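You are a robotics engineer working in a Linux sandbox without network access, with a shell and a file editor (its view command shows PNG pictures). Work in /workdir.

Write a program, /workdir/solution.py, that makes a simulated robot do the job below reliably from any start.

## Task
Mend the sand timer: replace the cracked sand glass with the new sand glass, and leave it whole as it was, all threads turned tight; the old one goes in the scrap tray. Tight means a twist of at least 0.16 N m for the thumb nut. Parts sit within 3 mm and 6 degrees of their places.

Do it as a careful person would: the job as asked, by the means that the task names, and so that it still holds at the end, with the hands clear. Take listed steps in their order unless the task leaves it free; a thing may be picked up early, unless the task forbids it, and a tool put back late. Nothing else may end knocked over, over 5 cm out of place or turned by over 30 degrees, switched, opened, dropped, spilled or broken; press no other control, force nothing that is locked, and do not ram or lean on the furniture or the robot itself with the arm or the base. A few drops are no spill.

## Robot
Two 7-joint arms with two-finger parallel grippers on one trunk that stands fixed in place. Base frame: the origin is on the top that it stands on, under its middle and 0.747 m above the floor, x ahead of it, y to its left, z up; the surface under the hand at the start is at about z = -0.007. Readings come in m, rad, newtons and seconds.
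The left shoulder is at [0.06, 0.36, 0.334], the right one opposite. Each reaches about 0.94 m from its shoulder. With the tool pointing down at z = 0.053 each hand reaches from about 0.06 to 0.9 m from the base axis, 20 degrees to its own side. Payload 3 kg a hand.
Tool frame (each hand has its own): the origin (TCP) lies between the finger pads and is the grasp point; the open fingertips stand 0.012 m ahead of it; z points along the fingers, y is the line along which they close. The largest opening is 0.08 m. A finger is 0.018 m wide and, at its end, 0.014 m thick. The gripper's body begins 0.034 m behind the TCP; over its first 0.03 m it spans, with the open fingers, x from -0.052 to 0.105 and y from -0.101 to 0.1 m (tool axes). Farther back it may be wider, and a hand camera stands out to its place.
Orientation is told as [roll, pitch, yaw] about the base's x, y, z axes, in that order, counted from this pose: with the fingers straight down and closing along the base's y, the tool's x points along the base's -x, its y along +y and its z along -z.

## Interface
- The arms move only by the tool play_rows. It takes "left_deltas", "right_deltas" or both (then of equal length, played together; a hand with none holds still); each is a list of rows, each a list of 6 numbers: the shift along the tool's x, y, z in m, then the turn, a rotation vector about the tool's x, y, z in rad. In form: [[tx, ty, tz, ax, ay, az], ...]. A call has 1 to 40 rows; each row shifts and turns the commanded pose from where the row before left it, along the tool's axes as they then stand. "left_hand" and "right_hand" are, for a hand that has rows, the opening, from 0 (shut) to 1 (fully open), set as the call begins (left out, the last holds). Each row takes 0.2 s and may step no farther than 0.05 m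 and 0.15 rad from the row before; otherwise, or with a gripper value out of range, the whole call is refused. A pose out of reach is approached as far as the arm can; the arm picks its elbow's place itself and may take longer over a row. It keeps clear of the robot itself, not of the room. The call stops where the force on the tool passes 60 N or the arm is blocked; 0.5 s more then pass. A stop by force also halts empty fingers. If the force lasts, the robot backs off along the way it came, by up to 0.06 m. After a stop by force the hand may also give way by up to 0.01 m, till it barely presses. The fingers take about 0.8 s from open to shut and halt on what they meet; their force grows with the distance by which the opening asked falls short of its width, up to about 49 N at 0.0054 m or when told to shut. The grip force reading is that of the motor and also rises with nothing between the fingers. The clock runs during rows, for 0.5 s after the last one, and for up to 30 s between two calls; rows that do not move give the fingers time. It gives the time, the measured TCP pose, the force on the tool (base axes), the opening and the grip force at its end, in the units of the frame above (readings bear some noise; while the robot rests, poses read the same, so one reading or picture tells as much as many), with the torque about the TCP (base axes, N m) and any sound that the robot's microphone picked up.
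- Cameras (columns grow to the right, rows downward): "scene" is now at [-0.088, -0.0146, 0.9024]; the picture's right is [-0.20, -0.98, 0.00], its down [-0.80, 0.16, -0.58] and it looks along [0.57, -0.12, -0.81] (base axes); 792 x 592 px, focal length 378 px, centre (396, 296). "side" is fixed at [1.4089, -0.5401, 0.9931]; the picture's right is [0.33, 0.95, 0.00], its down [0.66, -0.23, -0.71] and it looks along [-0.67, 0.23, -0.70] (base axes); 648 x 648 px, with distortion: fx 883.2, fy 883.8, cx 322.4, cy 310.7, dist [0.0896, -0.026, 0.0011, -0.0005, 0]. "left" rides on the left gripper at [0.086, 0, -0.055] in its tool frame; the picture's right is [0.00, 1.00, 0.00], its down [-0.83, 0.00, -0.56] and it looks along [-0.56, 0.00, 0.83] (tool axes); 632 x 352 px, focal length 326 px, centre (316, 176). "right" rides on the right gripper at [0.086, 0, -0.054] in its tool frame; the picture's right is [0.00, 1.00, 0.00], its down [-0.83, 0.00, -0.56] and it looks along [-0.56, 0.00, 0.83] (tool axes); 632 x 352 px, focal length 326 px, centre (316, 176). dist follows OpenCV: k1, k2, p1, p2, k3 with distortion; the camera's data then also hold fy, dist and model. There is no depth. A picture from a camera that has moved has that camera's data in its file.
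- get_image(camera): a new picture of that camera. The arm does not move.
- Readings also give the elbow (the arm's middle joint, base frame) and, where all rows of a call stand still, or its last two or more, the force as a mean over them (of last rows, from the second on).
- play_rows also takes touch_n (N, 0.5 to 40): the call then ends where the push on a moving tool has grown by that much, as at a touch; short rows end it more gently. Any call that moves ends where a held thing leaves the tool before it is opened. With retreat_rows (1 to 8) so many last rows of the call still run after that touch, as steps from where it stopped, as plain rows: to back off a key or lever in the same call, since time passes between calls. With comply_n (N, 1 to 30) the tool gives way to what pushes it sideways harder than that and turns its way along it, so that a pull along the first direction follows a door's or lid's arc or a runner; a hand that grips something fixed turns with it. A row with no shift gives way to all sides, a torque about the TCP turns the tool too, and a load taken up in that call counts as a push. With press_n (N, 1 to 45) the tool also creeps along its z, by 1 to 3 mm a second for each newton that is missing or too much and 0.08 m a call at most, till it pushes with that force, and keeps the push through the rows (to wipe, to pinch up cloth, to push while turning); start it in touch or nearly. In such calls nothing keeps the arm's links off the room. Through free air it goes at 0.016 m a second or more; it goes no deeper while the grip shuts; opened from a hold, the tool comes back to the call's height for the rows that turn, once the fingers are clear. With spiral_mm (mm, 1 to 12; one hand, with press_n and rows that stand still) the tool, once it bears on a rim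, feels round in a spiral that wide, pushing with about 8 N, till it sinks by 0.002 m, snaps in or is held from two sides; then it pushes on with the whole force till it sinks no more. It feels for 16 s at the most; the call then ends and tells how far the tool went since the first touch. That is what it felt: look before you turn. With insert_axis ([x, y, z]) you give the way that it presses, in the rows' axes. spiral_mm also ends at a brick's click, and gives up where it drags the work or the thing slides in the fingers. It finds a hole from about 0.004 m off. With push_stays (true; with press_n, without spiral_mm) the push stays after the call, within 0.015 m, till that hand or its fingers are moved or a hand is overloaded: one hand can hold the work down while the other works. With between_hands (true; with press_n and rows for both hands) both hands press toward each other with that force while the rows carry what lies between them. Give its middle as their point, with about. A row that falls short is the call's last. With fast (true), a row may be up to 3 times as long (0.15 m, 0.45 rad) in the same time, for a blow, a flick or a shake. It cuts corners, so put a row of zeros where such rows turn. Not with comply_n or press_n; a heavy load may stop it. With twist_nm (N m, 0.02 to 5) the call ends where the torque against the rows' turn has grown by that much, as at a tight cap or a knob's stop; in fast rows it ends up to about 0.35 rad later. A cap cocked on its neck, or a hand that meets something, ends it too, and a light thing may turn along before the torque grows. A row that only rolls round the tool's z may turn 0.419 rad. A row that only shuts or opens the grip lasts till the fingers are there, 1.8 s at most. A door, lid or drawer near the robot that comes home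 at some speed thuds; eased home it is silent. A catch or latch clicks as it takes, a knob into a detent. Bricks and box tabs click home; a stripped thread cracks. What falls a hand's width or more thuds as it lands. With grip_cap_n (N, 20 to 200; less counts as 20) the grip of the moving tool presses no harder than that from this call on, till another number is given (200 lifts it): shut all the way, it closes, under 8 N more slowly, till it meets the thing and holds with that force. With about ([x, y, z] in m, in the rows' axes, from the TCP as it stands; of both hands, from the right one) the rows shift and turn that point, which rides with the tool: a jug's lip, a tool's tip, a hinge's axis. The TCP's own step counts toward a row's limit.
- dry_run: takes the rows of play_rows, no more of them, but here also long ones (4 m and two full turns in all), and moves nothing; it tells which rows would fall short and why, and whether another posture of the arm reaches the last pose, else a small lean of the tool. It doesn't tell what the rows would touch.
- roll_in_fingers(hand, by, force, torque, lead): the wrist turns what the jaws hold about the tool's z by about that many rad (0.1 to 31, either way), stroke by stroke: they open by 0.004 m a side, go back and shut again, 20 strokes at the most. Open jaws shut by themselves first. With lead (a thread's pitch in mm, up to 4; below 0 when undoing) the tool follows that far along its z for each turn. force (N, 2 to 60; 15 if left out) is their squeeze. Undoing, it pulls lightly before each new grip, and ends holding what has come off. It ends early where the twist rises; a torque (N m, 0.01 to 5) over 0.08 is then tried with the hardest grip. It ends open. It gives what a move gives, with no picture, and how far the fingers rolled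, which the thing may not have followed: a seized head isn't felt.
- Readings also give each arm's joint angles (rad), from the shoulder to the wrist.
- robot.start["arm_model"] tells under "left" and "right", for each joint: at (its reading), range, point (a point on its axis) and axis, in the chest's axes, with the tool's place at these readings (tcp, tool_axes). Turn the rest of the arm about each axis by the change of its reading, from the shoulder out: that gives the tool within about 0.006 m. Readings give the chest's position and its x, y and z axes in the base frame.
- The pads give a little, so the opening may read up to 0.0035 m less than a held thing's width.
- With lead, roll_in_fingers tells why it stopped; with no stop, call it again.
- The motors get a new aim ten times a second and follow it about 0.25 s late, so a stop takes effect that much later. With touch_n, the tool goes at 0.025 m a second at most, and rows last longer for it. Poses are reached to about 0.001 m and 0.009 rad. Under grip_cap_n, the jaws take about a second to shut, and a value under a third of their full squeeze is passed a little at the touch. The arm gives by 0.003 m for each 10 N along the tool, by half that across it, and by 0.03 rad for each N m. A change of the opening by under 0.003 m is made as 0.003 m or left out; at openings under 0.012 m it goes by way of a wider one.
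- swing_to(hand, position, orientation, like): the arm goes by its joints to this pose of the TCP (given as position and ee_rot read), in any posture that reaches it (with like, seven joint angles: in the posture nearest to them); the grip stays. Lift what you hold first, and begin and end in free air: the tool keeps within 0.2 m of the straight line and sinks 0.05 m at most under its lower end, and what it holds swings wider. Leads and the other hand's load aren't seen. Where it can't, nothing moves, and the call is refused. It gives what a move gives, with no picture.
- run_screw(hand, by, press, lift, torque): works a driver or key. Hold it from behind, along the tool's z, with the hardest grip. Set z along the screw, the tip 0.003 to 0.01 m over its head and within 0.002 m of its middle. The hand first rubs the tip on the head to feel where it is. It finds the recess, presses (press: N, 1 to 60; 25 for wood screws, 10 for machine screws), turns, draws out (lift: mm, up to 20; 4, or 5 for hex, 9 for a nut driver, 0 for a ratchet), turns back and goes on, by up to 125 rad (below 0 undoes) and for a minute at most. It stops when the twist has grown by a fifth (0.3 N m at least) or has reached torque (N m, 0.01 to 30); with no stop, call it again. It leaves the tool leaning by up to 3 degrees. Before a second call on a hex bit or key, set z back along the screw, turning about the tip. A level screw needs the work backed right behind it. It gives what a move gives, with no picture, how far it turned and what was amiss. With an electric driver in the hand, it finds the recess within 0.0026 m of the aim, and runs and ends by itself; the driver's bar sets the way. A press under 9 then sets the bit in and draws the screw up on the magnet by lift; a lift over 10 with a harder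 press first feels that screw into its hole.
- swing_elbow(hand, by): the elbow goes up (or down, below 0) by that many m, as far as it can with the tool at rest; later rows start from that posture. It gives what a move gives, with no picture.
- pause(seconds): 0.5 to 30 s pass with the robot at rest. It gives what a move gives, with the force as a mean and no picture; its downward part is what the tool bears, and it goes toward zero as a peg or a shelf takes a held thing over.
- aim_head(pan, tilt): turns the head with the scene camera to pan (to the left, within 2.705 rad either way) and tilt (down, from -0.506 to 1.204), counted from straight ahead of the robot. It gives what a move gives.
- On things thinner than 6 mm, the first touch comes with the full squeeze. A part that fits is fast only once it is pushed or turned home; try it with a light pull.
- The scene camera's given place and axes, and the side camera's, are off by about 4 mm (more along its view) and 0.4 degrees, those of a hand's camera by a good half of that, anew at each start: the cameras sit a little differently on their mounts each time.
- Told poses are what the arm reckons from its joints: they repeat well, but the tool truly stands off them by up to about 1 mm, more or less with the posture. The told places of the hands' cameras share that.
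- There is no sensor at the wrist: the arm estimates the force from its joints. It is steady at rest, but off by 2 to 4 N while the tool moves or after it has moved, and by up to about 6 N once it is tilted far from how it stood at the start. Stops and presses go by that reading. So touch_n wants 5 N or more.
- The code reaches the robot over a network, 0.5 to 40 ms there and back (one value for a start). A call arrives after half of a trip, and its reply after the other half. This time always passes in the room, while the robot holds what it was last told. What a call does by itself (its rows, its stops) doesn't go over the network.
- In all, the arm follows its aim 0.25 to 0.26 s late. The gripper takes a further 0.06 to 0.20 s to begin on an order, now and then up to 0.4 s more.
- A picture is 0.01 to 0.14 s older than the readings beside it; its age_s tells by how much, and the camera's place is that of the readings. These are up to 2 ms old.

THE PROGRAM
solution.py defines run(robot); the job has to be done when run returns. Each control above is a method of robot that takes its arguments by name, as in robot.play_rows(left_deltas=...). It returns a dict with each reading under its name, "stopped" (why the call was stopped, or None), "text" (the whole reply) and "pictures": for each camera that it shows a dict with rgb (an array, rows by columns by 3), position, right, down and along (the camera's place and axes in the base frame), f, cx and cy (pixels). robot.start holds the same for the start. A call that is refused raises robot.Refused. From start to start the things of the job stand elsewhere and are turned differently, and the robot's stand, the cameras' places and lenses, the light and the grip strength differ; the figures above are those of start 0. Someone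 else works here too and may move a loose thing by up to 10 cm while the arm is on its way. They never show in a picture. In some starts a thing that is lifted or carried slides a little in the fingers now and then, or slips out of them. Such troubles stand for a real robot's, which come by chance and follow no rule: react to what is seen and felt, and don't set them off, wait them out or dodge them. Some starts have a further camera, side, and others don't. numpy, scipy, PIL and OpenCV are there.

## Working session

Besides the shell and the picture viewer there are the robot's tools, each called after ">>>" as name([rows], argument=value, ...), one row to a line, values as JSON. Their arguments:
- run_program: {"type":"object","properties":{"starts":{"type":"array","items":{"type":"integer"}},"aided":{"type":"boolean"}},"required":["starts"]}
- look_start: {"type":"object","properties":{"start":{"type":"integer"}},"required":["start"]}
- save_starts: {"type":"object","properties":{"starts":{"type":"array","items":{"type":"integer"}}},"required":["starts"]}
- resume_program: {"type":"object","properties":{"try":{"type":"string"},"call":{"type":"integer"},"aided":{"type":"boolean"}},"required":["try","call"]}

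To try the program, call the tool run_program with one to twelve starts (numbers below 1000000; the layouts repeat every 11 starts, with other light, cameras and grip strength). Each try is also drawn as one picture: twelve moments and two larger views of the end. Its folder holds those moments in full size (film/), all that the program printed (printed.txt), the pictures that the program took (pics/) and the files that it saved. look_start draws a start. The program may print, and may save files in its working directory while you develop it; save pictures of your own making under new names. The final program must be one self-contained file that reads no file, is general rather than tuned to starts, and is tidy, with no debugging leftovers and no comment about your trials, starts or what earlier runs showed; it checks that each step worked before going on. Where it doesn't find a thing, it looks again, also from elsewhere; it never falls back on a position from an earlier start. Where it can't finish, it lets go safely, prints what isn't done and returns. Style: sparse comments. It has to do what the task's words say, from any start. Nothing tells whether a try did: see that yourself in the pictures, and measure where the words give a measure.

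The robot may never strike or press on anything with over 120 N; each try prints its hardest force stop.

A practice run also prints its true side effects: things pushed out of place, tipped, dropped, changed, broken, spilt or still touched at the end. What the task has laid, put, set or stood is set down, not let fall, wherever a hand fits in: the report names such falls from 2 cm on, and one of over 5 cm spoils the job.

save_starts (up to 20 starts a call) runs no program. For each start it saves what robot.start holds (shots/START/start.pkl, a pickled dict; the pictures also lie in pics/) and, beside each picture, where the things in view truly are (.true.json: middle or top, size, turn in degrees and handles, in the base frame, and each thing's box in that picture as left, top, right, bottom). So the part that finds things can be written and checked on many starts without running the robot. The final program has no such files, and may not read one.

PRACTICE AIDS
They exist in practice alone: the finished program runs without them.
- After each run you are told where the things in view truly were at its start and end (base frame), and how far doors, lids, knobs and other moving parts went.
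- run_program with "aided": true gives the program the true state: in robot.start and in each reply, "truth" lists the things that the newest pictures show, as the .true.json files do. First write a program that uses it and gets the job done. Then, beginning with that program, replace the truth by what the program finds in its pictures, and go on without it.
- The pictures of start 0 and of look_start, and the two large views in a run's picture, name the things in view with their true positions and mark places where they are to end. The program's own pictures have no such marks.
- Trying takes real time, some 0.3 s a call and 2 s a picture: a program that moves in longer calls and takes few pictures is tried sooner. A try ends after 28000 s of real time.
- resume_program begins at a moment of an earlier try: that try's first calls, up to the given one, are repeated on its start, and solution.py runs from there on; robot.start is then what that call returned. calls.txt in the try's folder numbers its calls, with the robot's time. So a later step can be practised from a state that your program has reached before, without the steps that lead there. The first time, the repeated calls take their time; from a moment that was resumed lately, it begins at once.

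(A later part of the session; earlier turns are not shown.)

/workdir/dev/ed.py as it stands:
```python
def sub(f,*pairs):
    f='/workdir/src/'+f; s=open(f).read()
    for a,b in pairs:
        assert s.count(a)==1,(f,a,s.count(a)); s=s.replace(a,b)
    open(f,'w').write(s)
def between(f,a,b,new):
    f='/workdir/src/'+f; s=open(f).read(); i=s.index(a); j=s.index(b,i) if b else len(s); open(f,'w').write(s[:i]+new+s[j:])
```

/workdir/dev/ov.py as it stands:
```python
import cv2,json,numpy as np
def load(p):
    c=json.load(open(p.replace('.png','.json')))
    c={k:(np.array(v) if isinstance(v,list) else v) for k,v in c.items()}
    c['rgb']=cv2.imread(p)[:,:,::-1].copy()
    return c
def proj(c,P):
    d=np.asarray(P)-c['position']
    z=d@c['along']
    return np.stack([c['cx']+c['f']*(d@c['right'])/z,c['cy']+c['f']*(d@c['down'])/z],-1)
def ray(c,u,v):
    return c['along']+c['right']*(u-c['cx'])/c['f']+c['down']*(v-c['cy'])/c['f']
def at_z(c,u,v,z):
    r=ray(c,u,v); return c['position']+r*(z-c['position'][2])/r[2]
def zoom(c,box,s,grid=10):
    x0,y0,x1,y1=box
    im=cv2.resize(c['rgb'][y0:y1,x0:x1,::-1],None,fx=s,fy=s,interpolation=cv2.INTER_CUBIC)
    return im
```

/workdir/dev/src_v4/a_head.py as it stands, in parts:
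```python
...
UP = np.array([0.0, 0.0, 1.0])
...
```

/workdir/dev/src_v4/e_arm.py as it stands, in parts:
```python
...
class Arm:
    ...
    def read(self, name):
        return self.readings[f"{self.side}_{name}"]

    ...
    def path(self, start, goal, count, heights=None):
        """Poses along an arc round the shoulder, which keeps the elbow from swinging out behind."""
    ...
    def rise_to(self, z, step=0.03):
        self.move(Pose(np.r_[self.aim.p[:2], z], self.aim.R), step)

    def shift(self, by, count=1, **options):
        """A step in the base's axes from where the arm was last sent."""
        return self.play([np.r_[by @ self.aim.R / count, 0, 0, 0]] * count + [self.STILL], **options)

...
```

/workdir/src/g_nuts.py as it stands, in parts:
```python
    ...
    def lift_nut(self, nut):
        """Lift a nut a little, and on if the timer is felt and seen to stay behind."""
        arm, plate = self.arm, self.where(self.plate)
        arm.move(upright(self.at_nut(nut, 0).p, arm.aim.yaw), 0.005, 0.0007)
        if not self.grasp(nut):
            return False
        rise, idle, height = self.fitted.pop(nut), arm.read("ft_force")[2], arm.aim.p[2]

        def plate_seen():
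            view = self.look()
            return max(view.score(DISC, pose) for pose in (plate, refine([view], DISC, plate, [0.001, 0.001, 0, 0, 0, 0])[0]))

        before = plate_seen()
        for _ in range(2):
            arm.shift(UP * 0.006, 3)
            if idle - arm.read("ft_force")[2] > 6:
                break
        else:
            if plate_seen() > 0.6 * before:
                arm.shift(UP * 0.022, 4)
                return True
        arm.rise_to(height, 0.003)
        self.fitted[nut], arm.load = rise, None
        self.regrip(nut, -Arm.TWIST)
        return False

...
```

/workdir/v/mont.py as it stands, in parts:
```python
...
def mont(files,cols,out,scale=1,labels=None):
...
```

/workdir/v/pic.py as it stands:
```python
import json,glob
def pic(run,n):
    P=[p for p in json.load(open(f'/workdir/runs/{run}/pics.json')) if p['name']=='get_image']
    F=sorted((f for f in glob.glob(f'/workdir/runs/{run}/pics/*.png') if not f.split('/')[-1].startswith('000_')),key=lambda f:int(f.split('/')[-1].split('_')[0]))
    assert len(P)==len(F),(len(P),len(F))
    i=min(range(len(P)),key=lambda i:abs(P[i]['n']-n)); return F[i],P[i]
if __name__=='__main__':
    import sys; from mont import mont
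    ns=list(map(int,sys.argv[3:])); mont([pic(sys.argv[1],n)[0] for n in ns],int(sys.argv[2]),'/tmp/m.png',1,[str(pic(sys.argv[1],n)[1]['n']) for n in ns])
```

>>> run_program(starts=[15,4,21,2,12,0], aided=true)

```text
start 15: the program ran to its end; ended at 954 s after 670 calls; force stops 0; side effects: none; picture: runs/040_start15/film.png
truly, at the start (base frame, m): timer frame middle [0.36, 0.054, 0.083], turned 123.0 degrees; new sand glass middle [0.42, 0.228, 0.064], turned 56.0 degrees; top plate middle [0.36, 0.054, 0.161], turned 123.0 degrees; thumb nut middle [0.322, 0.03, 0.168], turned 123.0 degrees; thumb nut middle [0.4, 0.034, 0.168], turned 123.0 degrees; thumb nut middle [0.357, 0.099, 0.168], turned 123.0 degrees; cracked sand glass middle [0.36, 0.054, 0.086], turned 123.0 degrees; scrap tray top [0.413, -0.284, 0.002], turned 112.0 degrees; spares board middle [0.439, 0.283, 0.005], turned 97.0 degrees; scrap tray middle [0.413, -0.284, 0.013], turned 112.0 degrees
truly, at the end (base frame, m): timer frame middle [0.366, 0.053, 0.083], turned -63.0 degrees; new sand glass middle [0.42, 0.228, 0.064], turned 56.0 degrees; top plate middle [0.366, 0.053, 0.161], turned -63.0 degrees; thumb nut middle [0.54, -0.26, 0.008], turned 89.0 degrees; thumb nut middle [0.521, -0.06, 0.008], turned 70.0 degrees; thumb nut middle [0.56, -0.04, 0.008], turned 66.0 degrees; cracked sand glass middle [0.367, 0.053, 0.086], turned -63.0 degrees; scrap tray top [0.413, -0.284, 0.002], turned 112.0 degrees; scrap tray middle [0.413, -0.284, 0.013], turned 112.0 degrees; timer leaflet middle [0.164, 0.021, 0.131], turned 95.0 degrees; spares board middle [0.439, 0.283, 0.005], turned 97.0 degrees
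on: False 0; retake True; on: False 0; retake True; on: False 0; retake True; done 670 calls 954.0 s

start 4: the program ran to its end; ended at 741 s after 517 calls; force stops 0; side effects: none; picture: runs/040_start4/film.png
truly, at the start (base frame, m): timer frame middle [0.36, 0.055, 0.083], turned 123.0 degrees; new sand glass middle [0.419, 0.228, 0.064], turned 56.0 degrees; top plate middle [0.36, 0.054, 0.161], turned 123.0 degrees; thumb nut middle [0.322, 0.03, 0.168], turned 123.0 degrees; thumb nut middle [0.4, 0.034, 0.168], turned 123.0 degrees; thumb nut middle [0.357, 0.099, 0.168], turned 123.0 degrees; cracked sand glass middle [0.36, 0.055, 0.086], turned 123.0 degrees; scrap tray top [0.414, -0.284, 0.002], turned 112.0 degrees; scrap tray middle [0.414, -0.284, 0.013], turned 112.0 degrees; spares board middle [0.439, 0.283, 0.005], turned 97.0 degrees
truly, at the end (base frame, m): timer frame middle [0.357, 0.058, 0.083], turned -68.0 degrees; new sand glass middle [0.419, 0.228, 0.064], turned 56.0 degrees; top plate middle [0.356, 0.058, 0.161], turned -68.0 degrees; thumb nut middle [0.56, -0.221, 0.008], turned -153.0 degrees; thumb nut middle [0.321, 0.085, 0.169], turned 53.0 degrees; thumb nut middle [0.541, -0.16, 0.008], turned 125.0 degrees; cracked sand glass middle [0.356, 0.058, 0.086], turned -68.0 degrees; scrap tray top [0.414, -0.284, 0.002], turned 112.0 degrees; timer leaflet middle [0.164, 0.021, 0.131], turned 95.0 degrees; spares board middle [0.439, 0.283, 0.005], turned 97.0 degrees; scrap tray middle [0.414, -0.284, 0.013], turned 112.0 degrees
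on: False 0; retake True; on: False 0; retake True; FAILED 517 740.6 Trouble('the timer is lost from sight') ~^^^^^^^^^^^^^^^

start 21: the program ran to its end; ended at 497 s after 340 calls; force stops 0; side effects: none; picture: runs/040_start21/film.png
truly, at the start (base frame, m): timer frame middle [0.503, 0.062, 0.079], turned 133.0 degrees; new sand glass middle [0.433, 0.357, 0.06], turned 76.0 degrees; top plate middle [0.503, 0.062, 0.157], turned 133.0 degrees; thumb nut middle [0.47, 0.031, 0.164], turned 133.0 degrees; thumb nut middle [0.546, 0.049, 0.164], turned 133.0 degrees; thumb nut middle [0.493, 0.106, 0.164], turned 133.0 degrees; cracked sand glass middle [0.503, 0.062, 0.082], turned 133.0 degrees; scrap tray top [0.514, -0.151, -0.002], turned 130.0 degrees; scrap tray middle [0.514, -0.151, 0.009], turned 130.0 degrees; spares board middle [0.418, 0.416, 0.001], turned 95.0 degrees; timer leaflet middle [0.207, 0.016, 0.127], turned 95.0 degrees
truly, at the end (base frame, m): timer frame middle [0.502, 0.065, 0.079], turned 30.0 degrees; new sand glass middle [0.433, 0.357, 0.06], turned 76.0 degrees; top plate middle [0.502, 0.066, 0.157], turned 30.0 degrees; thumb nut middle [0.479, 0.104, 0.165], turned 152.0 degrees; thumb nut middle [0.479, 0.026, 0.165], turned 146.0 degrees; thumb nut middle [0.4, -0.24, 0.004], turned -43.0 degrees; cracked sand glass middle [0.501, 0.066, 0.082], turned 30.0 degrees; scrap tray top [0.514, -0.151, -0.002], turned 130.0 degrees; timer leaflet middle [0.207, 0.016, 0.127], turned 95.0 degrees; scrap tray middle [0.514, -0.151, 0.009], turned 130.0 degrees; spares board middle [0.418, 0.416, 0.001], turned 95.0 degrees
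on: False 0; retake True; FAILED 340 496.6 Trouble('the timer is lost from sight') ~^^^^^^^^^^^^^^^

start 2: the program ran to its end; ended at 359 s after 212 calls; force stops 0; side effects: timer nut2 is still touched; picture: runs/040_start2/film.png
truly, at the start (base frame, m): timer frame middle [0.363, 0.07, 0.081], turned 110.0 degrees; new sand glass middle [0.436, 0.281, 0.062], turned -157.0 degrees; top plate middle [0.363, 0.07, 0.159], turned 110.0 degrees; thumb nut middle [0.321, 0.055, 0.166], turned 110.0 degrees; thumb nut middle [0.398, 0.041, 0.166], turned 110.0 degrees; thumb nut middle [0.371, 0.114, 0.166], turned 110.0 degrees; cracked sand glass middle [0.363, 0.07, 0.084], turned 110.0 degrees; scrap tray top [0.39, -0.261, 0.0], turned 54.0 degrees; scrap tray middle [0.39, -0.261, 0.011], turned 54.0 degrees; spares board middle [0.472, 0.321, 0.003], turned 75.0 degrees
truly, at the end (base frame, m): timer frame middle [0.364, 0.068, 0.081], turned -69.0 degrees; new sand glass middle [0.436, 0.281, 0.062], turned -157.0 degrees; top plate middle [0.364, 0.071, 0.16], turned -69.0 degrees; thumb nut middle [0.406, 0.086, 0.167], turned 51.0 degrees; thumb nut middle [0.329, 0.098, 0.167], turned 51.0 degrees; thumb nut middle [0.357, 0.025, 0.168], turned 142.0 degrees; cracked sand glass middle [0.363, 0.069, 0.084], turned -68.0 degrees; scrap tray top [0.39, -0.261, 0.0], turned 54.0 degrees; timer leaflet middle [0.16, 0.023, 0.128], turned 86.0 degrees; scrap tray middle [0.39, -0.261, 0.011], turned 54.0 degrees; spares board middle [0.472, 0.321, 0.003], turned 75.0 degrees; polishing cloth middle [0.35, 0.616, 0.023], its own corners [[0.365, 0.6, -0.003], [0.334, 0.709, 0.004], [0.324, 0.558, 0.048], [0.322, 0.499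, -0.003]], 19% lying open
FAILED 212 359.4 Trouble('thumb nut 1 clings to the fingers') ~~~~~~~~~~~~~^^^^^

start 12: the program ran to its end; ended at 294 s after 187 calls; force stops 0; side effects: timer nut2 is still touched; picture: runs/040_start12/film.png
truly, at the start (base frame, m): timer frame middle [0.441, -0.2, 0.083], turned 115.0 degrees; new sand glass middle [0.322, -0.063, 0.064], turned 76.0 degrees; top plate middle [0.441, -0.2, 0.161], turned 115.0 degrees; thumb nut middle [0.401, -0.219, 0.168], turned 115.0 degrees; thumb nut middle [0.478, -0.225, 0.168], turned 115.0 degrees; thumb nut middle [0.445, -0.155, 0.168], turned 115.0 degrees; cracked sand glass middle [0.441, -0.2, 0.086], turned 115.0 degrees; scrap tray top [0.67, -0.399, 0.002], turned 137.0 degrees; scrap tray middle [0.67, -0.399, 0.013], turned 137.0 degrees; spares board middle [0.309, 0.012, 0.005], turned 127.0 degrees
truly, at the end (base frame, m): timer frame middle [0.444, -0.206, 0.083], turned 9.0 degrees; new sand glass middle [0.322, -0.063, 0.064], turned 76.0 degrees; top plate middle [0.445, -0.206, 0.161], turned 8.0 degrees; thumb nut middle [0.437, -0.161, 0.168], turned 132.0 degrees; thumb nut middle [0.409, -0.234, 0.168], turned 128.0 degrees; thumb nut middle [0.486, -0.222, 0.169], turned 133.0 degrees; cracked sand glass middle [0.444, -0.206, 0.086], turned 8.0 degrees; scrap tray top [0.67, -0.399, 0.002], turned 137.0 degrees; timer leaflet middle [0.267, -0.332, 0.13], turned 129.0 degrees; scrap tray middle [0.67, -0.399, 0.013], turned 137.0 degrees; spares board middle [0.309, 0.012, 0.005], turned 127.0 degrees
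FAILED 187 294.2 Trouble('thumb nut 1 clings to the fingers') ~~~~~~~~~~~~~^^^^^

start 0: the program ran to its end; ended at 892 s after 653 calls; force stops 0; side effects: none; picture: runs/040_start0/film.png
truly, at the start (base frame, m): timer frame middle [0.501, -0.275, 0.078], turned 107.0 degrees; new sand glass middle [0.351, 0.007, 0.059], turned 42.0 degrees; top plate middle [0.501, -0.275, 0.157], turned 107.0 degrees; thumb nut middle [0.458, -0.288, 0.164], turned 107.0 degrees; thumb nut middle [0.534, -0.306, 0.164], turned 107.0 degrees; thumb nut middle [0.511, -0.232, 0.164], turned 107.0 degrees; cracked sand glass middle [0.501, -0.275, 0.081], turned 107.0 degrees; scrap tray top [0.726, -0.397, -0.003], turned 141.0 degrees; timer leaflet middle [0.331, -0.377, 0.126], turned 131.0 degrees
truly, at the end (base frame, m): timer frame middle [0.501, -0.267, 0.078], turned 14.0 degrees; new sand glass middle [0.351, 0.007, 0.059], turned 42.0 degrees; top plate middle [0.5, -0.266, 0.157], turned 14.0 degrees; thumb nut middle [0.701, -0.561, 0.003], turned 140.0 degrees; thumb nut middle [0.701, -0.179, 0.003], turned -112.0 degrees; thumb nut middle [0.42, -0.099, 0.003], turned -126.0 degrees; cracked sand glass middle [0.5, -0.267, 0.081], turned 14.0 degrees; scrap tray top [0.726, -0.397, -0.003], turned 141.0 degrees; scrap tray middle [0.726, -0.397, 0.008], turned 141.0 degrees; timer leaflet middle [0.331, -0.377, 0.126], turned 131.0 degrees
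on: False 0; retake True; on: False 0; retake True; on: False 0; retake True; done 653 calls 892.3 s
```

```bash
cd /workdir; for r in 2 12 21 4; do echo == $r; n=$(grep -n "= grasp" runs/040_start$r/log.txt | tail -1 | cut -d: -f1); sed -n "$((n-3)),$((n+26))p" runs/040_start$r/log.txt | grep -v '^ *~' | sed -e 's/ H \[[^]]*\] q \[[^]]*\]//; s/new s[^ ]* //; s/crack[^ ]*//' | cut -c1-190; done
```

```text
== 2
. 196 t345 r 1 [0.0,0.0,0.0] 0.00 _hand=0 > p [353.5,28.7,173.0] [0.0,0.1,-37.2] F [1.5,-3.2,0.8] Tz0.02 o22.9 g49
= grasp thumb nut 1 -> True 
. 197 get_image right timer[362,72,81]y-71 top p[362,72,159]y-71 thumb[404,87,166]y49 thumb[328,102,166]y50 thumb[354,28,167]y134 
DISC 0.51
DISC 0.55
. 198 t347 r 4 [-0.0,0.0,-6.0] 0.00 > p [353.8,28.5,175.6] [-0.7,-0.2,-37.2] F [1.7,0.2,-8.9] Tz-0.04 o22.9 g49
. 199 t348 r 2 [0.0,0.0,3.0] 0.00 > p [354.1,28.7,175.5] [-0.7,-0.2,-37.2] F [2.4,-2.2,-3.3] Tz-0.04 o22.9 g49
. 200 t349 r 2 [-0.4,0.3,-0.0] 0.00 > p [354.3,28.3,175.3] [-0.6,-0.1,-37.2] F [1.7,-1.6,-1.6] Tz-0.06 o22.9 g48
. 201 t350 r 1 [0.0,0.0,0.0] 0.00 _hand=0.3625 > p [354.7,27.7,174.8] [-0.8,0.1,-37.2] F [0.0,-1.5,0.1] Tz0.00 o29.1 g1
. 202 get_image right timer[363,68,81]y-70 top p[363,68,159]y-70 thumb[405,83,166]y50 thumb[329,97,166]y50 thumb[355,24,167]y133 
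= offset view202 thumb nut 1 [354.7,27.7,156.6]y0.0 -> [2.5,-2.5,0.0] 
. 203 t352 r 1 [0.0,0.0,0.0] 0.00 _hand=0.275 > p [354.7,27.6,175.1] [-0.8,0.1,-37.2] F [0.3,-2.2,0.1] Tz0.01 o23.0 g18
. 204 t352 r 1 [0.0,0.0,0.0] 0.00 _hand=0.3625 > p [354.6,27.3,175.0] [-0.8,0.1,-37.2] F [0.1,-2.1,0.0] Tz0.02 o29.1 g1
. 205 get_image right timer[363,67,81]y-70 top p[363,68,159]y-70 thumb[405,83,166]y50 thumb[328,96,166]y50 thumb[355,23,167]y137 
= offset view205 thumb nut 1 [354.6,27.3,156.6]y0.0 -> [2.5,-3.0,0.0] 
. 206 t354 r 1 [0.0,0.0,0.0] 0.00 _hand=0.275 > p [354.6,27.9,175.3] [-0.8,0.1,-37.2] F [0.3,-1.6,0.3] Tz0.00 o22.7 g20
. 207 t355 r 1 [0.0,0.0,0.0] 0.00 _hand=0.3625 > p [354.5,27.7,175.3] [-0.8,0.1,-37.2] F [-0.6,-1.5,0.4] Tz0.04 o28.8 g0
. 208 get_image right timer[363,67,81]y-70 top p[363,68,159]y-70 thumb[405,83,166]y50 thumb[328,96,166]y50 thumb[355,23,167]y142 
= offset view208 thumb nut 1 [354.5,27.7,156.6]y0.0 -> [2.5,-3.0,0.0] 
. 209 t357 r 1 [0.0,0.0,0.0] 0.00 _hand=0.275 > p [354.4,28.0,176.0] [-0.9,0.0,-37.2] F [0.2,-3.3,0.8] Tz0.08 o22.6 g19
== 12
. 171 t282 r 1 [0.0,0.0,0.0] 0.00 _hand=0 > p [482.4,-216.6,174.5] [0.0,0.1,-71.2] F [-2.1,-1.0,-0.6] Tz0.26 o23.2 g52
= grasp thumb nut 1 -> True 
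. 172 get_image right timer[440,-201,83]y10 top p[440,-201,161]y10 thumb[432,-157,168]y134 thumb[406,-230,168]y130 thumb[482,-216,168]y131 
DISC 0.57
DISC 0.65
. 173 t283 r 4 [-0.0,0.0,-6.0] 0.00 > p [482.3,-216.2,176.9] [0.5,-0.1,-71.1] F [-3.3,0.5,-11.5] Tz0.00 o23.2 g52
. 174 t284 r 2 [0.0,0.0,2.8] 0.00 > p [482.8,-216.6,176.6] [0.4,0.1,-71.1] F [-1.7,-2.1,-4.2] Tz0.06 o23.2 g52
. 175 t285 r 2 [-0.4,0.7,-0.0] 0.00 > p [483.1,-216.8,176.5] [0.4,0.2,-71.1] F [-2.3,-2.1,-2.7] Tz0.12 o23.2 g52
. 176 t287 r 1 [0.0,0.0,0.0] 0.00 _hand=0.3625 > p [483.8,-216.8,175.8] [0.5,0.4,-71.1] F [-0.6,0.7,-0.5] Tz0.11 o29.0 g0
. 177 get_image right timer[444,-203,83]y11 top p[445,-204,161]y12 thumb[435,-159,168]y135 thumb[411,-233,168]y131 thumb[487,-218,168]y133 
= offset view177 thumb nut 1 [483.8,-216.8,158.5]y0.0 -> [2.5,2.5,0.0] 
. 178 t288 r 1 [0.0,0.0,0.0] 0.00 _hand=0.275 > p [484.4,-216.9,176.6] [0.7,0.4,-71.1] F [2.0,-0.4,1.7] Tz0.01 o23.5 g20
. 179 t289 r 1 [0.0,0.0,0.0] 0.00 _hand=0.3625 > p [483.7,-216.9,175.8] [0.7,0.4,-71.1] F [-1.5,0.6,-0.1] Tz0.02 o28.4 g0
. 180 get_image right timer[445,-204,83]y11 top p[445,-204,161]y11 thumb[436,-160,168]y134 thumb[410,-233,168]y130 thumb[487,-219,168]y134 
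= offset view180 thumb nut 1 [483.7,-216.9,158.5]y0.0 -> [2.5,2.0,0.0] 
. 181 t290 r 1 [0.0,0.0,0.0] 0.00 _hand=0.275 > p [483.6,-216.5,176.4] [0.9,0.4,-71.1] F [1.8,0.7,-1.0] Tz0.06 o23.5 g20
. 182 t291 r 1 [0.0,0.0,0.0] 0.00 _hand=0.3625 > p [483.4,-216.6,176.0] [0.9,0.4,-71.1] F [-1.4,-0.3,-1.3] Tz0.10 o29.3 g0
. 183 get_image right timer[445,-205,83]y10 top p[445,-205,161]y10 thumb[437,-161,168]y133 thumb[410,-234,168]y129 thumb[487,-221,168]y133 
= offset view183 thumb nut 1 [483.4,-216.6,158.5]y0.0 -> [2.5,2.0,0.0] 
. 184 t292 r 1 [0.0,0.0,0.0] 0.00 _hand=0.275 > p [484.1,-216.4,176.5] [0.7,0.6,-71.1] F [2.7,0.3,-1.4] Tz0.12 o23.5 g20
== 21
. 332 t491 r 1 [0.0,0.0,0.0] 0.00 _hand=0 > p [481.9,98.0,171.6] [-0.1,-0.2,-42.6] F [1.9,-2.3,1.2] Tz0.06 o23.0 g46
= grasp thumb nut 2 -> True 
. 333 get_image right timer[505,60,79]y32 top p[506,60,157]y32 thumb[481,98,165]y152 thumb[484,20,165]y148 thumb[400,-240,4]y-43 
DISC 0.28
DISC 0.76
. 334 t493 r 4 [0.0,0.0,-6.0] 0.00 > p [481.6,98.3,174.0] [0.0,-0.2,-42.6] F [2.8,-2.5,-11.3] Tz0.06 o23.2 g46
. 335 t494 r 2 [0.0,-0.0,2.8] 0.00 > p [481.6,98.6,174.0] [0.0,-0.3,-42.6] F [1.4,-0.8,-5.8] Tz-0.01 o23.0 g46
. 336 t494 r 2 [-0.2,0.6,0.0] 0.00 > p [482.4,98.9,174.2] [0.1,-0.2,-42.6] F [0.0,-0.2,-4.4] Tz-0.02 o23.0 g46
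. 337 t496 r 1 [0.0,0.0,0.0] 0.00 _hand=0.3625 > p [482.2,99.2,175.2] [0.1,-0.2,-42.5] F [1.1,-0.7,-0.2] Tz-0.03 o29.1 g0
. 338 get_image right timer[502,65,79]y30 top p[502,66,157]y30 thumb[479,104,165]y152 thumb[479,26,165]y146 thumb[400,-240,4]y-43 
= offset view338 thumb nut 2 [482.2,99.2,155.2]y0.0 -> [2.5,-0.5,0.0] 
. 339 t497 r 2 [-0.0,-0.0,3.5] 0.00 > p [482.2,98.9,171.4] [0.1,-0.2,-42.6] F [1.6,0.6,1.9] Tz0.02 o29.1 g0
. 340 get_image right timer[502,65,79]y30 top p[502,66,157]y30 thumb[479,104,165]y152 thumb[479,26,165]y146 thumb[400,-240,4]y-43 
Traceback (most recent call last):
  File "solution.py", line 1480, in run
    main(job)
  File "solution.py", line 1547, in main
    job.reach_nut(nut, -Arm.TWIST); print('on:', job.lift_nut(nut), T()['tilt'], end='; '); arm.shift(UP * 0.045, 3)
  File "solution.py", line 1443, in g
    try: r = f(self, *a, **k)
== 4
. 509 t735 r 1 [0.0,0.0,0.0] 0.00 _hand=0 > p [327.5,79.7,175.8] [0.0,-0.2,-31.3] F [-1.7,-1.0,0.7] Tz0.11 o22.8 g63
= grasp thumb nut 3 -> True 
. 510 get_image right timer[363,53,83]y-66 top p[364,54,161]y-66 thumb[560,-221,8]y-153 thumb[327,80,169]y54 thumb[541,-160,8]y125 
DISC 0.52
DISC 0.72
. 511 t736 r 4 [-0.0,-0.0,-6.0] 0.00 > p [327.0,79.5,178.8] [0.1,0.0,-31.3] F [-0.8,-2.0,-9.0] Tz0.00 o22.8 g63
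. 512 t737 r 3 [-0.0,0.0,3.6] 0.00 > p [327.7,80.5,178.7] [0.1,-0.2,-31.3] F [-2.8,0.1,0.7] Tz-0.01 o22.8 g63
. 513 t738 r 2 [0.3,0.8,0.0] 0.00 > p [327.4,80.8,178.5] [0.1,-0.3,-31.3] F [-3.1,-0.6,2.4] Tz-0.08 o22.8 g63
. 514 t740 r 1 [0.0,0.0,0.0] 0.00 _hand=0.3625 > p [327.7,80.2,177.4] [0.0,-0.1,-31.4] F [-0.1,-0.5,0.4] Tz0.03 o28.9 g0
. 515 get_image right timer[357,58,83]y-68 top p[356,58,161]y-68 thumb[560,-221,8]y-153 thumb[321,85,169]y53 thumb[541,-160,8]y125 
= offset view515 thumb nut 3 [327.7,80.2,159.2]y0.0 -> [1.5,0.0,0.0] 
. 516 t741 r 2 [0.0,0.0,1.7] -0.00 > p [327.7,80.5,176.3] [0.0,-0.1,-31.4] F [0.1,-1.2,1.4] Tz0.03 o28.9 g0
. 517 get_image right timer[357,58,83]y-68 top p[356,58,161]y-68 thumb[560,-221,8]y-153 thumb[321,85,169]y53 thumb[541,-160,8]y125 
Traceback (most recent call last):
  File "solution.py", line 1480, in run
    main(job)
  File "solution.py", line 1547, in main
    job.reach_nut(nut, -Arm.TWIST); print('on:', job.lift_nut(nut), T()['tilt'], end='; '); arm.shift(UP * 0.045, 3)
  File "solution.py", line 1443, in g
    try: r = f(self, *a, **k)
```

```bash
cd /workdir; cat > /tmp/e.py <<'E'
exec(open('/workdir/dev/ed.py').read())
sub('g_nuts.py',("        arm.rise_to(height, 0.003)\n","        arm.shift(UP * (height - 0.002 - arm.aim.p[2]), 5)\n"))
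E
python /tmp/e.py
grep -c "left the tool" runs/0[012]*/log.txt | grep -v ":0" | grep -v "025\|026"; for f in $(grep -l "left the tool" runs/0[012]*/log.txt | grep -v "025\|026"); do echo == $f; n=$(grep -n "left the tool" $f | head -1 | cut -d: -f1); sed -n "$((n-12)),$((n))p" $f | grep -v '^ *~' | grep "grasp\| t[0-9]* [rl] " | sed -e 's/ H \[[^]]*\]//; s/ q \[[^]]*\]//; s/ Tz[-0-9.]*//; s/] \[[^]]*\] F \[[^]]*\]/]/; s/(.* hand): the held.*//' | cut -c1-120; done
```

```text
runs/008_start3/log.txt:1
runs/012_start2/log.txt:1
runs/012_start5/log.txt:1
runs/014_start0/log.txt:1
runs/024_start12/log.txt:1
runs/024_start21/log.txt:1
runs/024_start3/log.txt:1
runs/024_start5/log.txt:1
== runs/008_start3/log.txt
== runs/012_start2/log.txt
== runs/012_start5/log.txt
== runs/014_start0/log.txt
  . 138 t185 r 2 [-0.8,-0.0,1.4] 0.00 > p [511.2,-240.6,177.5] T [-0.03,-0.01,0.01] o28.9 g0
  . 139 t186 r 2 [-0.5,0.2,0.2] 0.00 > p [511.2,-240.6,177.6] T [-0.03,0.00,0.02] o28.9 g0
  . 140 t187 r 2 [-0.5,0.2,0.3] 0.00 > p [511.9,-241.9,177.3] T [-0.05,-0.01,-0.08] o28.9 g0
  . 141 t188 r 2 [1.0,-0.2,-0.0] -0.00 > p [511.1,-240.8,177.1] T [-0.04,-0.20,-0.03] o28.9 g0
  . 142 t189 r 1 [0.0,0.0,0.0] 0.00 _hand=0 > p [511.1,-240.9,177.1] T [-0.04,-0.19,-0.03] o22.4 g49
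  = grasp thumb nut 1 -> True 
  . 143 t190 r 4 [0.0,-0.0,-8.0] 0.00 > p [511.3,-241.1,184.3] T [-0.08,-0.12,-0.12] o22.4 g49
  . 145 t192 r 3 [0.1,-0.1,-30.0] 0.00 > p [511.3,-240.8,214.6] T [-0.03,0.11,-0.14] o22.4 g49
 . 146 t195 r 20 [-28.1,155.2,71.3] -2.65 > p [546.7,-113.7,171.0] T [-0.14,0.03,0.04] o0.0 g38 stopped in row 14 
== runs/024_start12/log.txt
  . 125 t189 r 5 [-0.0,0.0,-8.0] 0.00 > p [446.9,-154.1,188.5] o22.9 g52
  . 127 t190 r 4 [-0.0,0.0,-25.0] 0.00 > p [447.1,-154.2,213.1] o22.9 g52
 . 129 t196 r 22 [-56.0,-221.7,147.9] -2.91 > p [558.8,-227.3,193.3] o0.0 g40 heard: thud stopped in row 7 
== runs/024_start21/log.txt
 . 490 t685 l 2 [-0.2,-0.2,-0.4] 0.00 > p [433.5,356.3,140.8] o44.0 g0
 . 491 t686 l 2 [0.3,0.3,0.6] 0.00 > p [433.2,357.4,139.5] o44.0 g0
 . 492 t689 l 11 [-0.0,0.0,19.5] 0.00 uch_n=5 > p [433.7,357.1,119.6] o44.0 g0
 . 493 t690 l 1 [0.0,0.0,0.0] 0.00 _hand=0 > p [433.8,357.1,120.7] o28.8 g46
 = grasp new glass -> True 
 . 494 t692 l 9 [0.0,-0.0,-24.0] 0.00 > p [433.9,357.5,143.7] o23.0 g0
 . 495 t693 l 3 [0.0,-0.0,-20.0] 0.00 > p [434.0,357.3,145.1] o0.0 g24 stopped in row 1 
== runs/024_start3/log.txt
 . 464 t631 r 12 [0.0,0.0,20.1] 0.00 uch_n=5 > p [555.7,69.5,143.8] o44.4 g0
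 . 465 t632 r 1 [0.0,0.0,0.0] 0.00 _hand=0 > p [555.7,69.5,143.7] o29.2 g63
 = grasp cracked glass -> True 
 . 466 t635 r 9 [-0.0,-0.0,-24.0] 0.00 > p [555.6,69.4,168.1] o29.2 g63
 . 467 t636 r 3 [-0.0,-0.0,-20.0] 0.00 > p [556.4,69.0,187.8] o29.2 g62
 . 468 t637 r 5 [0.7,0.5,-119.0] 0.00 > p [555.1,68.9,307.4] o0.0 g49 heard: thud stopped in row 5 
== runs/024_start5/log.txt
 . 407 t552 r 11 [-0.0,-0.0,19.8] 0.00 uch_n=5 > p [494.7,-196.1,170.5] o41.8 g0
 . 408 t553 r 1 [0.0,0.0,0.0] 0.00 _hand=0 > p [494.7,-196.1,170.4] o24.8 g39
 = grasp top plate -> True 
 . 409 t556 r 9 [0.0,0.0,-24.0] 0.00 > p [495.1,-196.2,194.1] o24.8 g40
 . 410 t557 r 3 [0.0,0.0,-20.0] 0.00 > p [494.9,-196.4,214.5] o24.8 g40
 . 411 t558 r 10 [-152.8,-160.2,56.9] -0.42 > p [616.1,-191.9,211.7] o0.0 g27 heard: thud stopped in row 5 
```

```bash
cd /workdir; cat > dev/cases.py <<'E'
import sys,glob,pickle,json
sys.path[:0]=['/workdir/dev','/workdir/v']
from pic import pic
import ov, numpy as np
NM={'thumb nut':'thumb nut','top plate':'top plate','cup':'cork cup','cracked glass':'cracked sand glass','new glass':'new sand glass'}
def cases(pat='025_*'):
    for f in sorted(glob.glob(f'/workdir/runs/{pat}/case*.pkl')):
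        d=pickle.load(open(f,'rb')); d['run']=f.split('/')[-2]; d['id']=d['run'].replace('_start','s')+'c'+f[-8:-4]; yield d
E
cat > /tmp/a.py <<'E'
import sys; sys.path[:0]=['/workdir/dev']
from cases import *
for d in cases():
    name=NM[d['part'].rstrip(' 123')]
    c={tuple(t['centre']):t for v in d['views'] for t in v['truth'] if t['name']==name}
    F=d['poses']['timer'][0]
    print(d['id'],d['part'][:11],'h%d'%(1000*(d['p0'][0][2]-d['z'])),'r%d'%(1000*np.hypot(*(d['p0'][0]-F)[:2])),'|',' '.join('d%d r%d z%d t%d;'%(1000*np.hypot(*(np.array(k)-d['p0'][0])[:2]),1000*np.hypot(*(np.array(k)-F)[:2]),1000*(k[2]-d['z']),t['tilt']) for k,t in list(c.items())[:3]))
E
python /tmp/a.py
```

```text
025s0c0285 thumb nut 1 h211 r35 | d56 r45 z171 t0; d78 r45 z171 t0; d24 r45 z177 t0;
025s0c0328 thumb nut 1 h206 r74 | d84 r44 z171 t0; d115 r44 z171 t0; d44 r45 z177 t0;
025s0c0370 thumb nut 1 h154 r180 | d221 r45 z171 t0; d182 r44 z171 t0; d106 r82 z10 t0;
025s0c0482 thumb nut 2 h205 r17 | d31 r31 z171 t0; d31 r44 z171 t0; d90 r75 z10 t0;
025s0c0596 thumb nut 3 h171 r160 | d174 r34 z171 t0; d58 r102 z12 t90; d141 r76 z10 t0;
025s12c0279 thumb nut 1 h211 r64 | d89 r45 z170 t0; d100 r45 z170 t0; d21 r45 z176 t0;
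025s12c0320 thumb nut 1 h144 r211 | d193 r45 z170 t0; d257 r45 z170 t0; d34 r177 z10 t0;
025s12c0430 thumb nut 2 h211 r43 | d1 r44 z176 t0; d77 r45 z170 t0; d159 r177 z10 t0;
025s12c0472 thumb nut 2 h204 r88 | d37 r76 z11 t90; d95 r45 z170 t0; d125 r204 z10 t0;
025s12c0584 thumb nut 3 h212 r55 | d124 r77 z11 t90; d23 r45 z176 t0; d247 r205 z10 t0;
025s12c0624 thumb nut 3 h158 r150 | d1 r150 z11 t90; d66 r108 z10 t0; d117 r264 z10 t0;
025s12c0654 top plate h142 r168 | d0 r167 z13 t0;
025s12c0681 cup h195 r0 | d0 r0 z144 t0;
025s12c0711 cup h151 r204 | d54 r150 z5 t0;
025s12c0742 cracked gla h204 r54 | d54 r0 z88 t0;
025s12c0776 cracked gla h172 r164 | d83 r131 z28 t82;
025s12c0801 new glass h111 r226 | d3 r230 z66 t0;
025s17c0276 thumb nut 1 h211 r63 | d84 r45 z171 t0; d101 r44 z171 t0; d25 r44 z176 t0;
025s17c0325 thumb nut 1 h205 r98 | d64 r44 z171 t0; d139 r45 z171 t0; d92 r168 z11 t90;
025s17c0436 thumb nut 2 h212 r44 | d0 r45 z176 t0; d78 r45 z171 t0; d148 r144 z11 t90;
025s17c0483 thumb nut 2 h85 r184 | d15 r195 z10 t0; d184 r44 z171 t0; d79 r165 z11 t90;
025s17c0594 thumb nut 3 h205 r44 | d194 r153 z10 t0; d25 r41 z170 t0; d166 r122 z11 t90;
025s17c0643 top plate h205 r104 | d197 r273 z13 t0;
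025s17c0674 cup h205 r51 | d50 r1 z144 t0;
025s17c0708 cup h162 r178 | d46 r132 z5 t0;
025s17c0738 cracked gla h205 r75 | d120 r179 z23 t90;
025s17c0771 new glass h161 r176 | d79 r184 z23 t90;
025s2c0300 thumb nut 1 h200 r45 | d77 r44 z170 t0; d77 r44 z170 t0; d0 r45 z176 t0;
025s2c0341 thumb nut 1 h205 r75 | d30 r45 z170 t0; d103 r43 z170 t0; d66 r90 z11 t90;
025s2c0455 thumb nut 2 h211 r44 | d1 r46 z176 t0; d77 r44 z170 t0; d62 r85 z11 t90;
025s2c0500 thumb nut 2 h182 r147 | d26 r127 z10 t0; d118 r45 z170 t0; d225 r80 z11 t90;
025s2c0614 thumb nut 3 h204 r89 | d66 r126 z10 t0; d51 r45 z176 t0; d161 r80 z11 t90;
025s2c0655 thumb nut 3 h201 r117 | d52 r155 z10 t0; d14 r102 z10 t0; d189 r86 z11 t90;
025s2c0688 top plate h83 r175 | d0 r175 z13 t0;
025s2c0717 cup h194 r0 | d0 r0 z144 t0;
025s2c0748 cup h185 r156 | d28 r128 z5 t0;
025s2c0779 cracked gla h146 r0 | d1 r1 z88 t0;
025s2c0812 cracked gla h196 r135 | d124 r244 z34 t68;
025s2c0853 new glass h259 r244 | d48 r290 z66 t0;
025s20c0295 thumb nut 1 h199 r45 | d78 r45 z171 t0; d77 r44 z171 t0; d0 r45 z177 t0;
025s20c0337 thumb nut 1 h205 r90 | d105 r45 z171 t0; d128 r44 z171 t0; d51 r45 z177 t0;
025s20c0379 thumb nut 1 h94 r263 | d219 r44 z171 t0; d293 r45 z171 t0; d51 r212 z15 t0;
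025s20c0490 thumb nut 2 h211 r44 | d0 r45 z177 t0; d77 r45 z171 t0; d177 r221 z15 t0;
025s20c0534 thumb nut 2 h204 r85 | d23 r77 z12 t90; d126 r46 z171 t0; d277 r199 z15 t0;
025s20c0646 thumb nut 3 h212 r43 | d110 r71 z12 t90; d1 r45 z177 t0; d181 r197 z15 t0;
025s21c0294 thumb nut 1 h211 r45 | d78 r45 z171 t0; d77 r44 z171 t0; d0 r45 z176 t0;
025s21c0343 thumb nut 1 h144 r206 | d163 r44 z171 t0; d239 r45 z171 t0; d36 r174 z14 t0;
025s21c0457 thumb nut 2 h210 r77 | d32 r45 z176 t0; d107 r44 z171 t0; d100 r173 z14 t0;
025s3c0297 thumb nut 1 h211 r45 | d78 r45 z171 t0; d77 r44 z171 t0; d0 r45 z177 t0;
025s3c0342 thumb nut 1 h200 r128 | d164 r44 z171 t0; d145 r45 z171 t0; d71 r89 z12 t90;
025s3c0457 thumb nut 2 h213 r45 | d0 r45 z177 t0; d78 r45 z171 t0; d113 r90 z12 t90;
025s5c0286 thumb nut 1 h212 r59 | d95 r44 z171 t0; d18 r45 z177 t0; d84 r44 z171 t0;
025s5c0330 thumb nut 1 h205 r81 | d122 r45 z171 t0; d46 r45 z177 t0; d95 r45 z171 t0;
025s5c0377 thumb nut 1 h212 r34 | d73 r45 z171 t0; d14 r44 z177 t0; d63 r45 z171 t0;
025s5c0493 thumb nut 2 h205 r89 | d117 r44 z171 t0; d118 r44 z177 t0; d10 r78 z10 t0;
025s5c0610 thumb nut 3 h205 r42 | d15 r38 z171 t0; d87 r45 z177 t0; d57 r72 z10 t0;
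025s5c0643 top plate h183 r180 | d33 r146 z30 t17;
025s5c0671 cup h205 r0 | d1 r1 z145 t0;
025s5c0705 cup h205 r16 | d15 r0 z145 t0;
025s5c0740 cup h204 r31 | 
025s5c0770 cracked gla h205 r26 | d167 r143 z26 t85;
025s5c0817 new glass h98 r265 | d47 r310 z66 t0;
025s7c0304 thumb nut 1 h212 r68 | d103 r43 z171 t0; d25 r46 z177 t0; d91 r45 z171 t0;
```

```bash
cd /workdir; cat > /tmp/a.py <<'E'
import sys; sys.path[:0]=['/workdir/dev']
from cases import *
from mont import mont
F=[]
for d in cases():
    if d['id'] in ('025s20c0534','025s12c0776'): F+=[pic(d['run'],v['n'])[0] for v in d['views']]
mont(F,2,'/tmp/m.png',1,['']*8)
E
python /tmp/a.py; cat dev/ov.py | head -20; cat v/mont.py
```

```text
import cv2,json,numpy as np
def load(p):
    c=json.load(open(p.replace('.png','.json')))
    c={k:(np.array(v) if isinstance(v,list) else v) for k,v in c.items()}
    c['rgb']=cv2.imread(p)[:,:,::-1].copy()
    return c
def proj(c,P):
    d=np.asarray(P)-c['position']
    z=d@c['along']
    return np.stack([c['cx']+c['f']*(d@c['right'])/z,c['cy']+c['f']*(d@c['down'])/z],-1)
def ray(c,u,v):
    return c['along']+c['right']*(u-c['cx'])/c['f']+c['down']*(v-c['cy'])/c['f']
def at_z(c,u,v,z):
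    r=ray(c,u,v); return c['position']+r*(z-c['position'][2])/r[2]
def zoom(c,box,s,grid=10):
    x0,y0,x1,y1=box
    im=cv2.resize(c['rgb'][y0:y1,x0:x1,::-1],None,fx=s,fy=s,interpolation=cv2.INTER_CUBIC)
    return im
import sys,cv2,numpy as np
def mont(files,cols,out,scale=1,labels=None):
    ims=[cv2.imread(f) if isinstance(f,str) else f for f in files]
    ims=[cv2.resize(i,None,fx=scale,fy=scale,interpolation=cv2.INTER_AREA if scale<1 else cv2.INTER_CUBIC) for i in ims]
    h=max(i.shape[0] for i in ims);w=max(i.shape[1] for i in ims)
    rows=(len(ims)+cols-1)//cols
    M=np.zeros((rows*h,cols*w,3),np.uint8)
    for k,i in enumerate(ims):
        M[k//cols*h:k//cols*h+i.shape[0],k%cols*w:k%cols*w+i.shape[1]]=i
        t=labels[k] if labels else str(k)
        cv2.putText(M,t,(k%cols*w+4,k//cols*h+16),0,0.5,(0,255,255),1)
    cv2.imwrite(out,M)
if __name__=='__main__':
    out,cols,scale=sys.argv[1],int(sys.argv[2]),float(sys.argv[3])
    fs=sys.argv[4:]
    mont(fs,cols,out,scale,[f[-26:] for f in fs])
```

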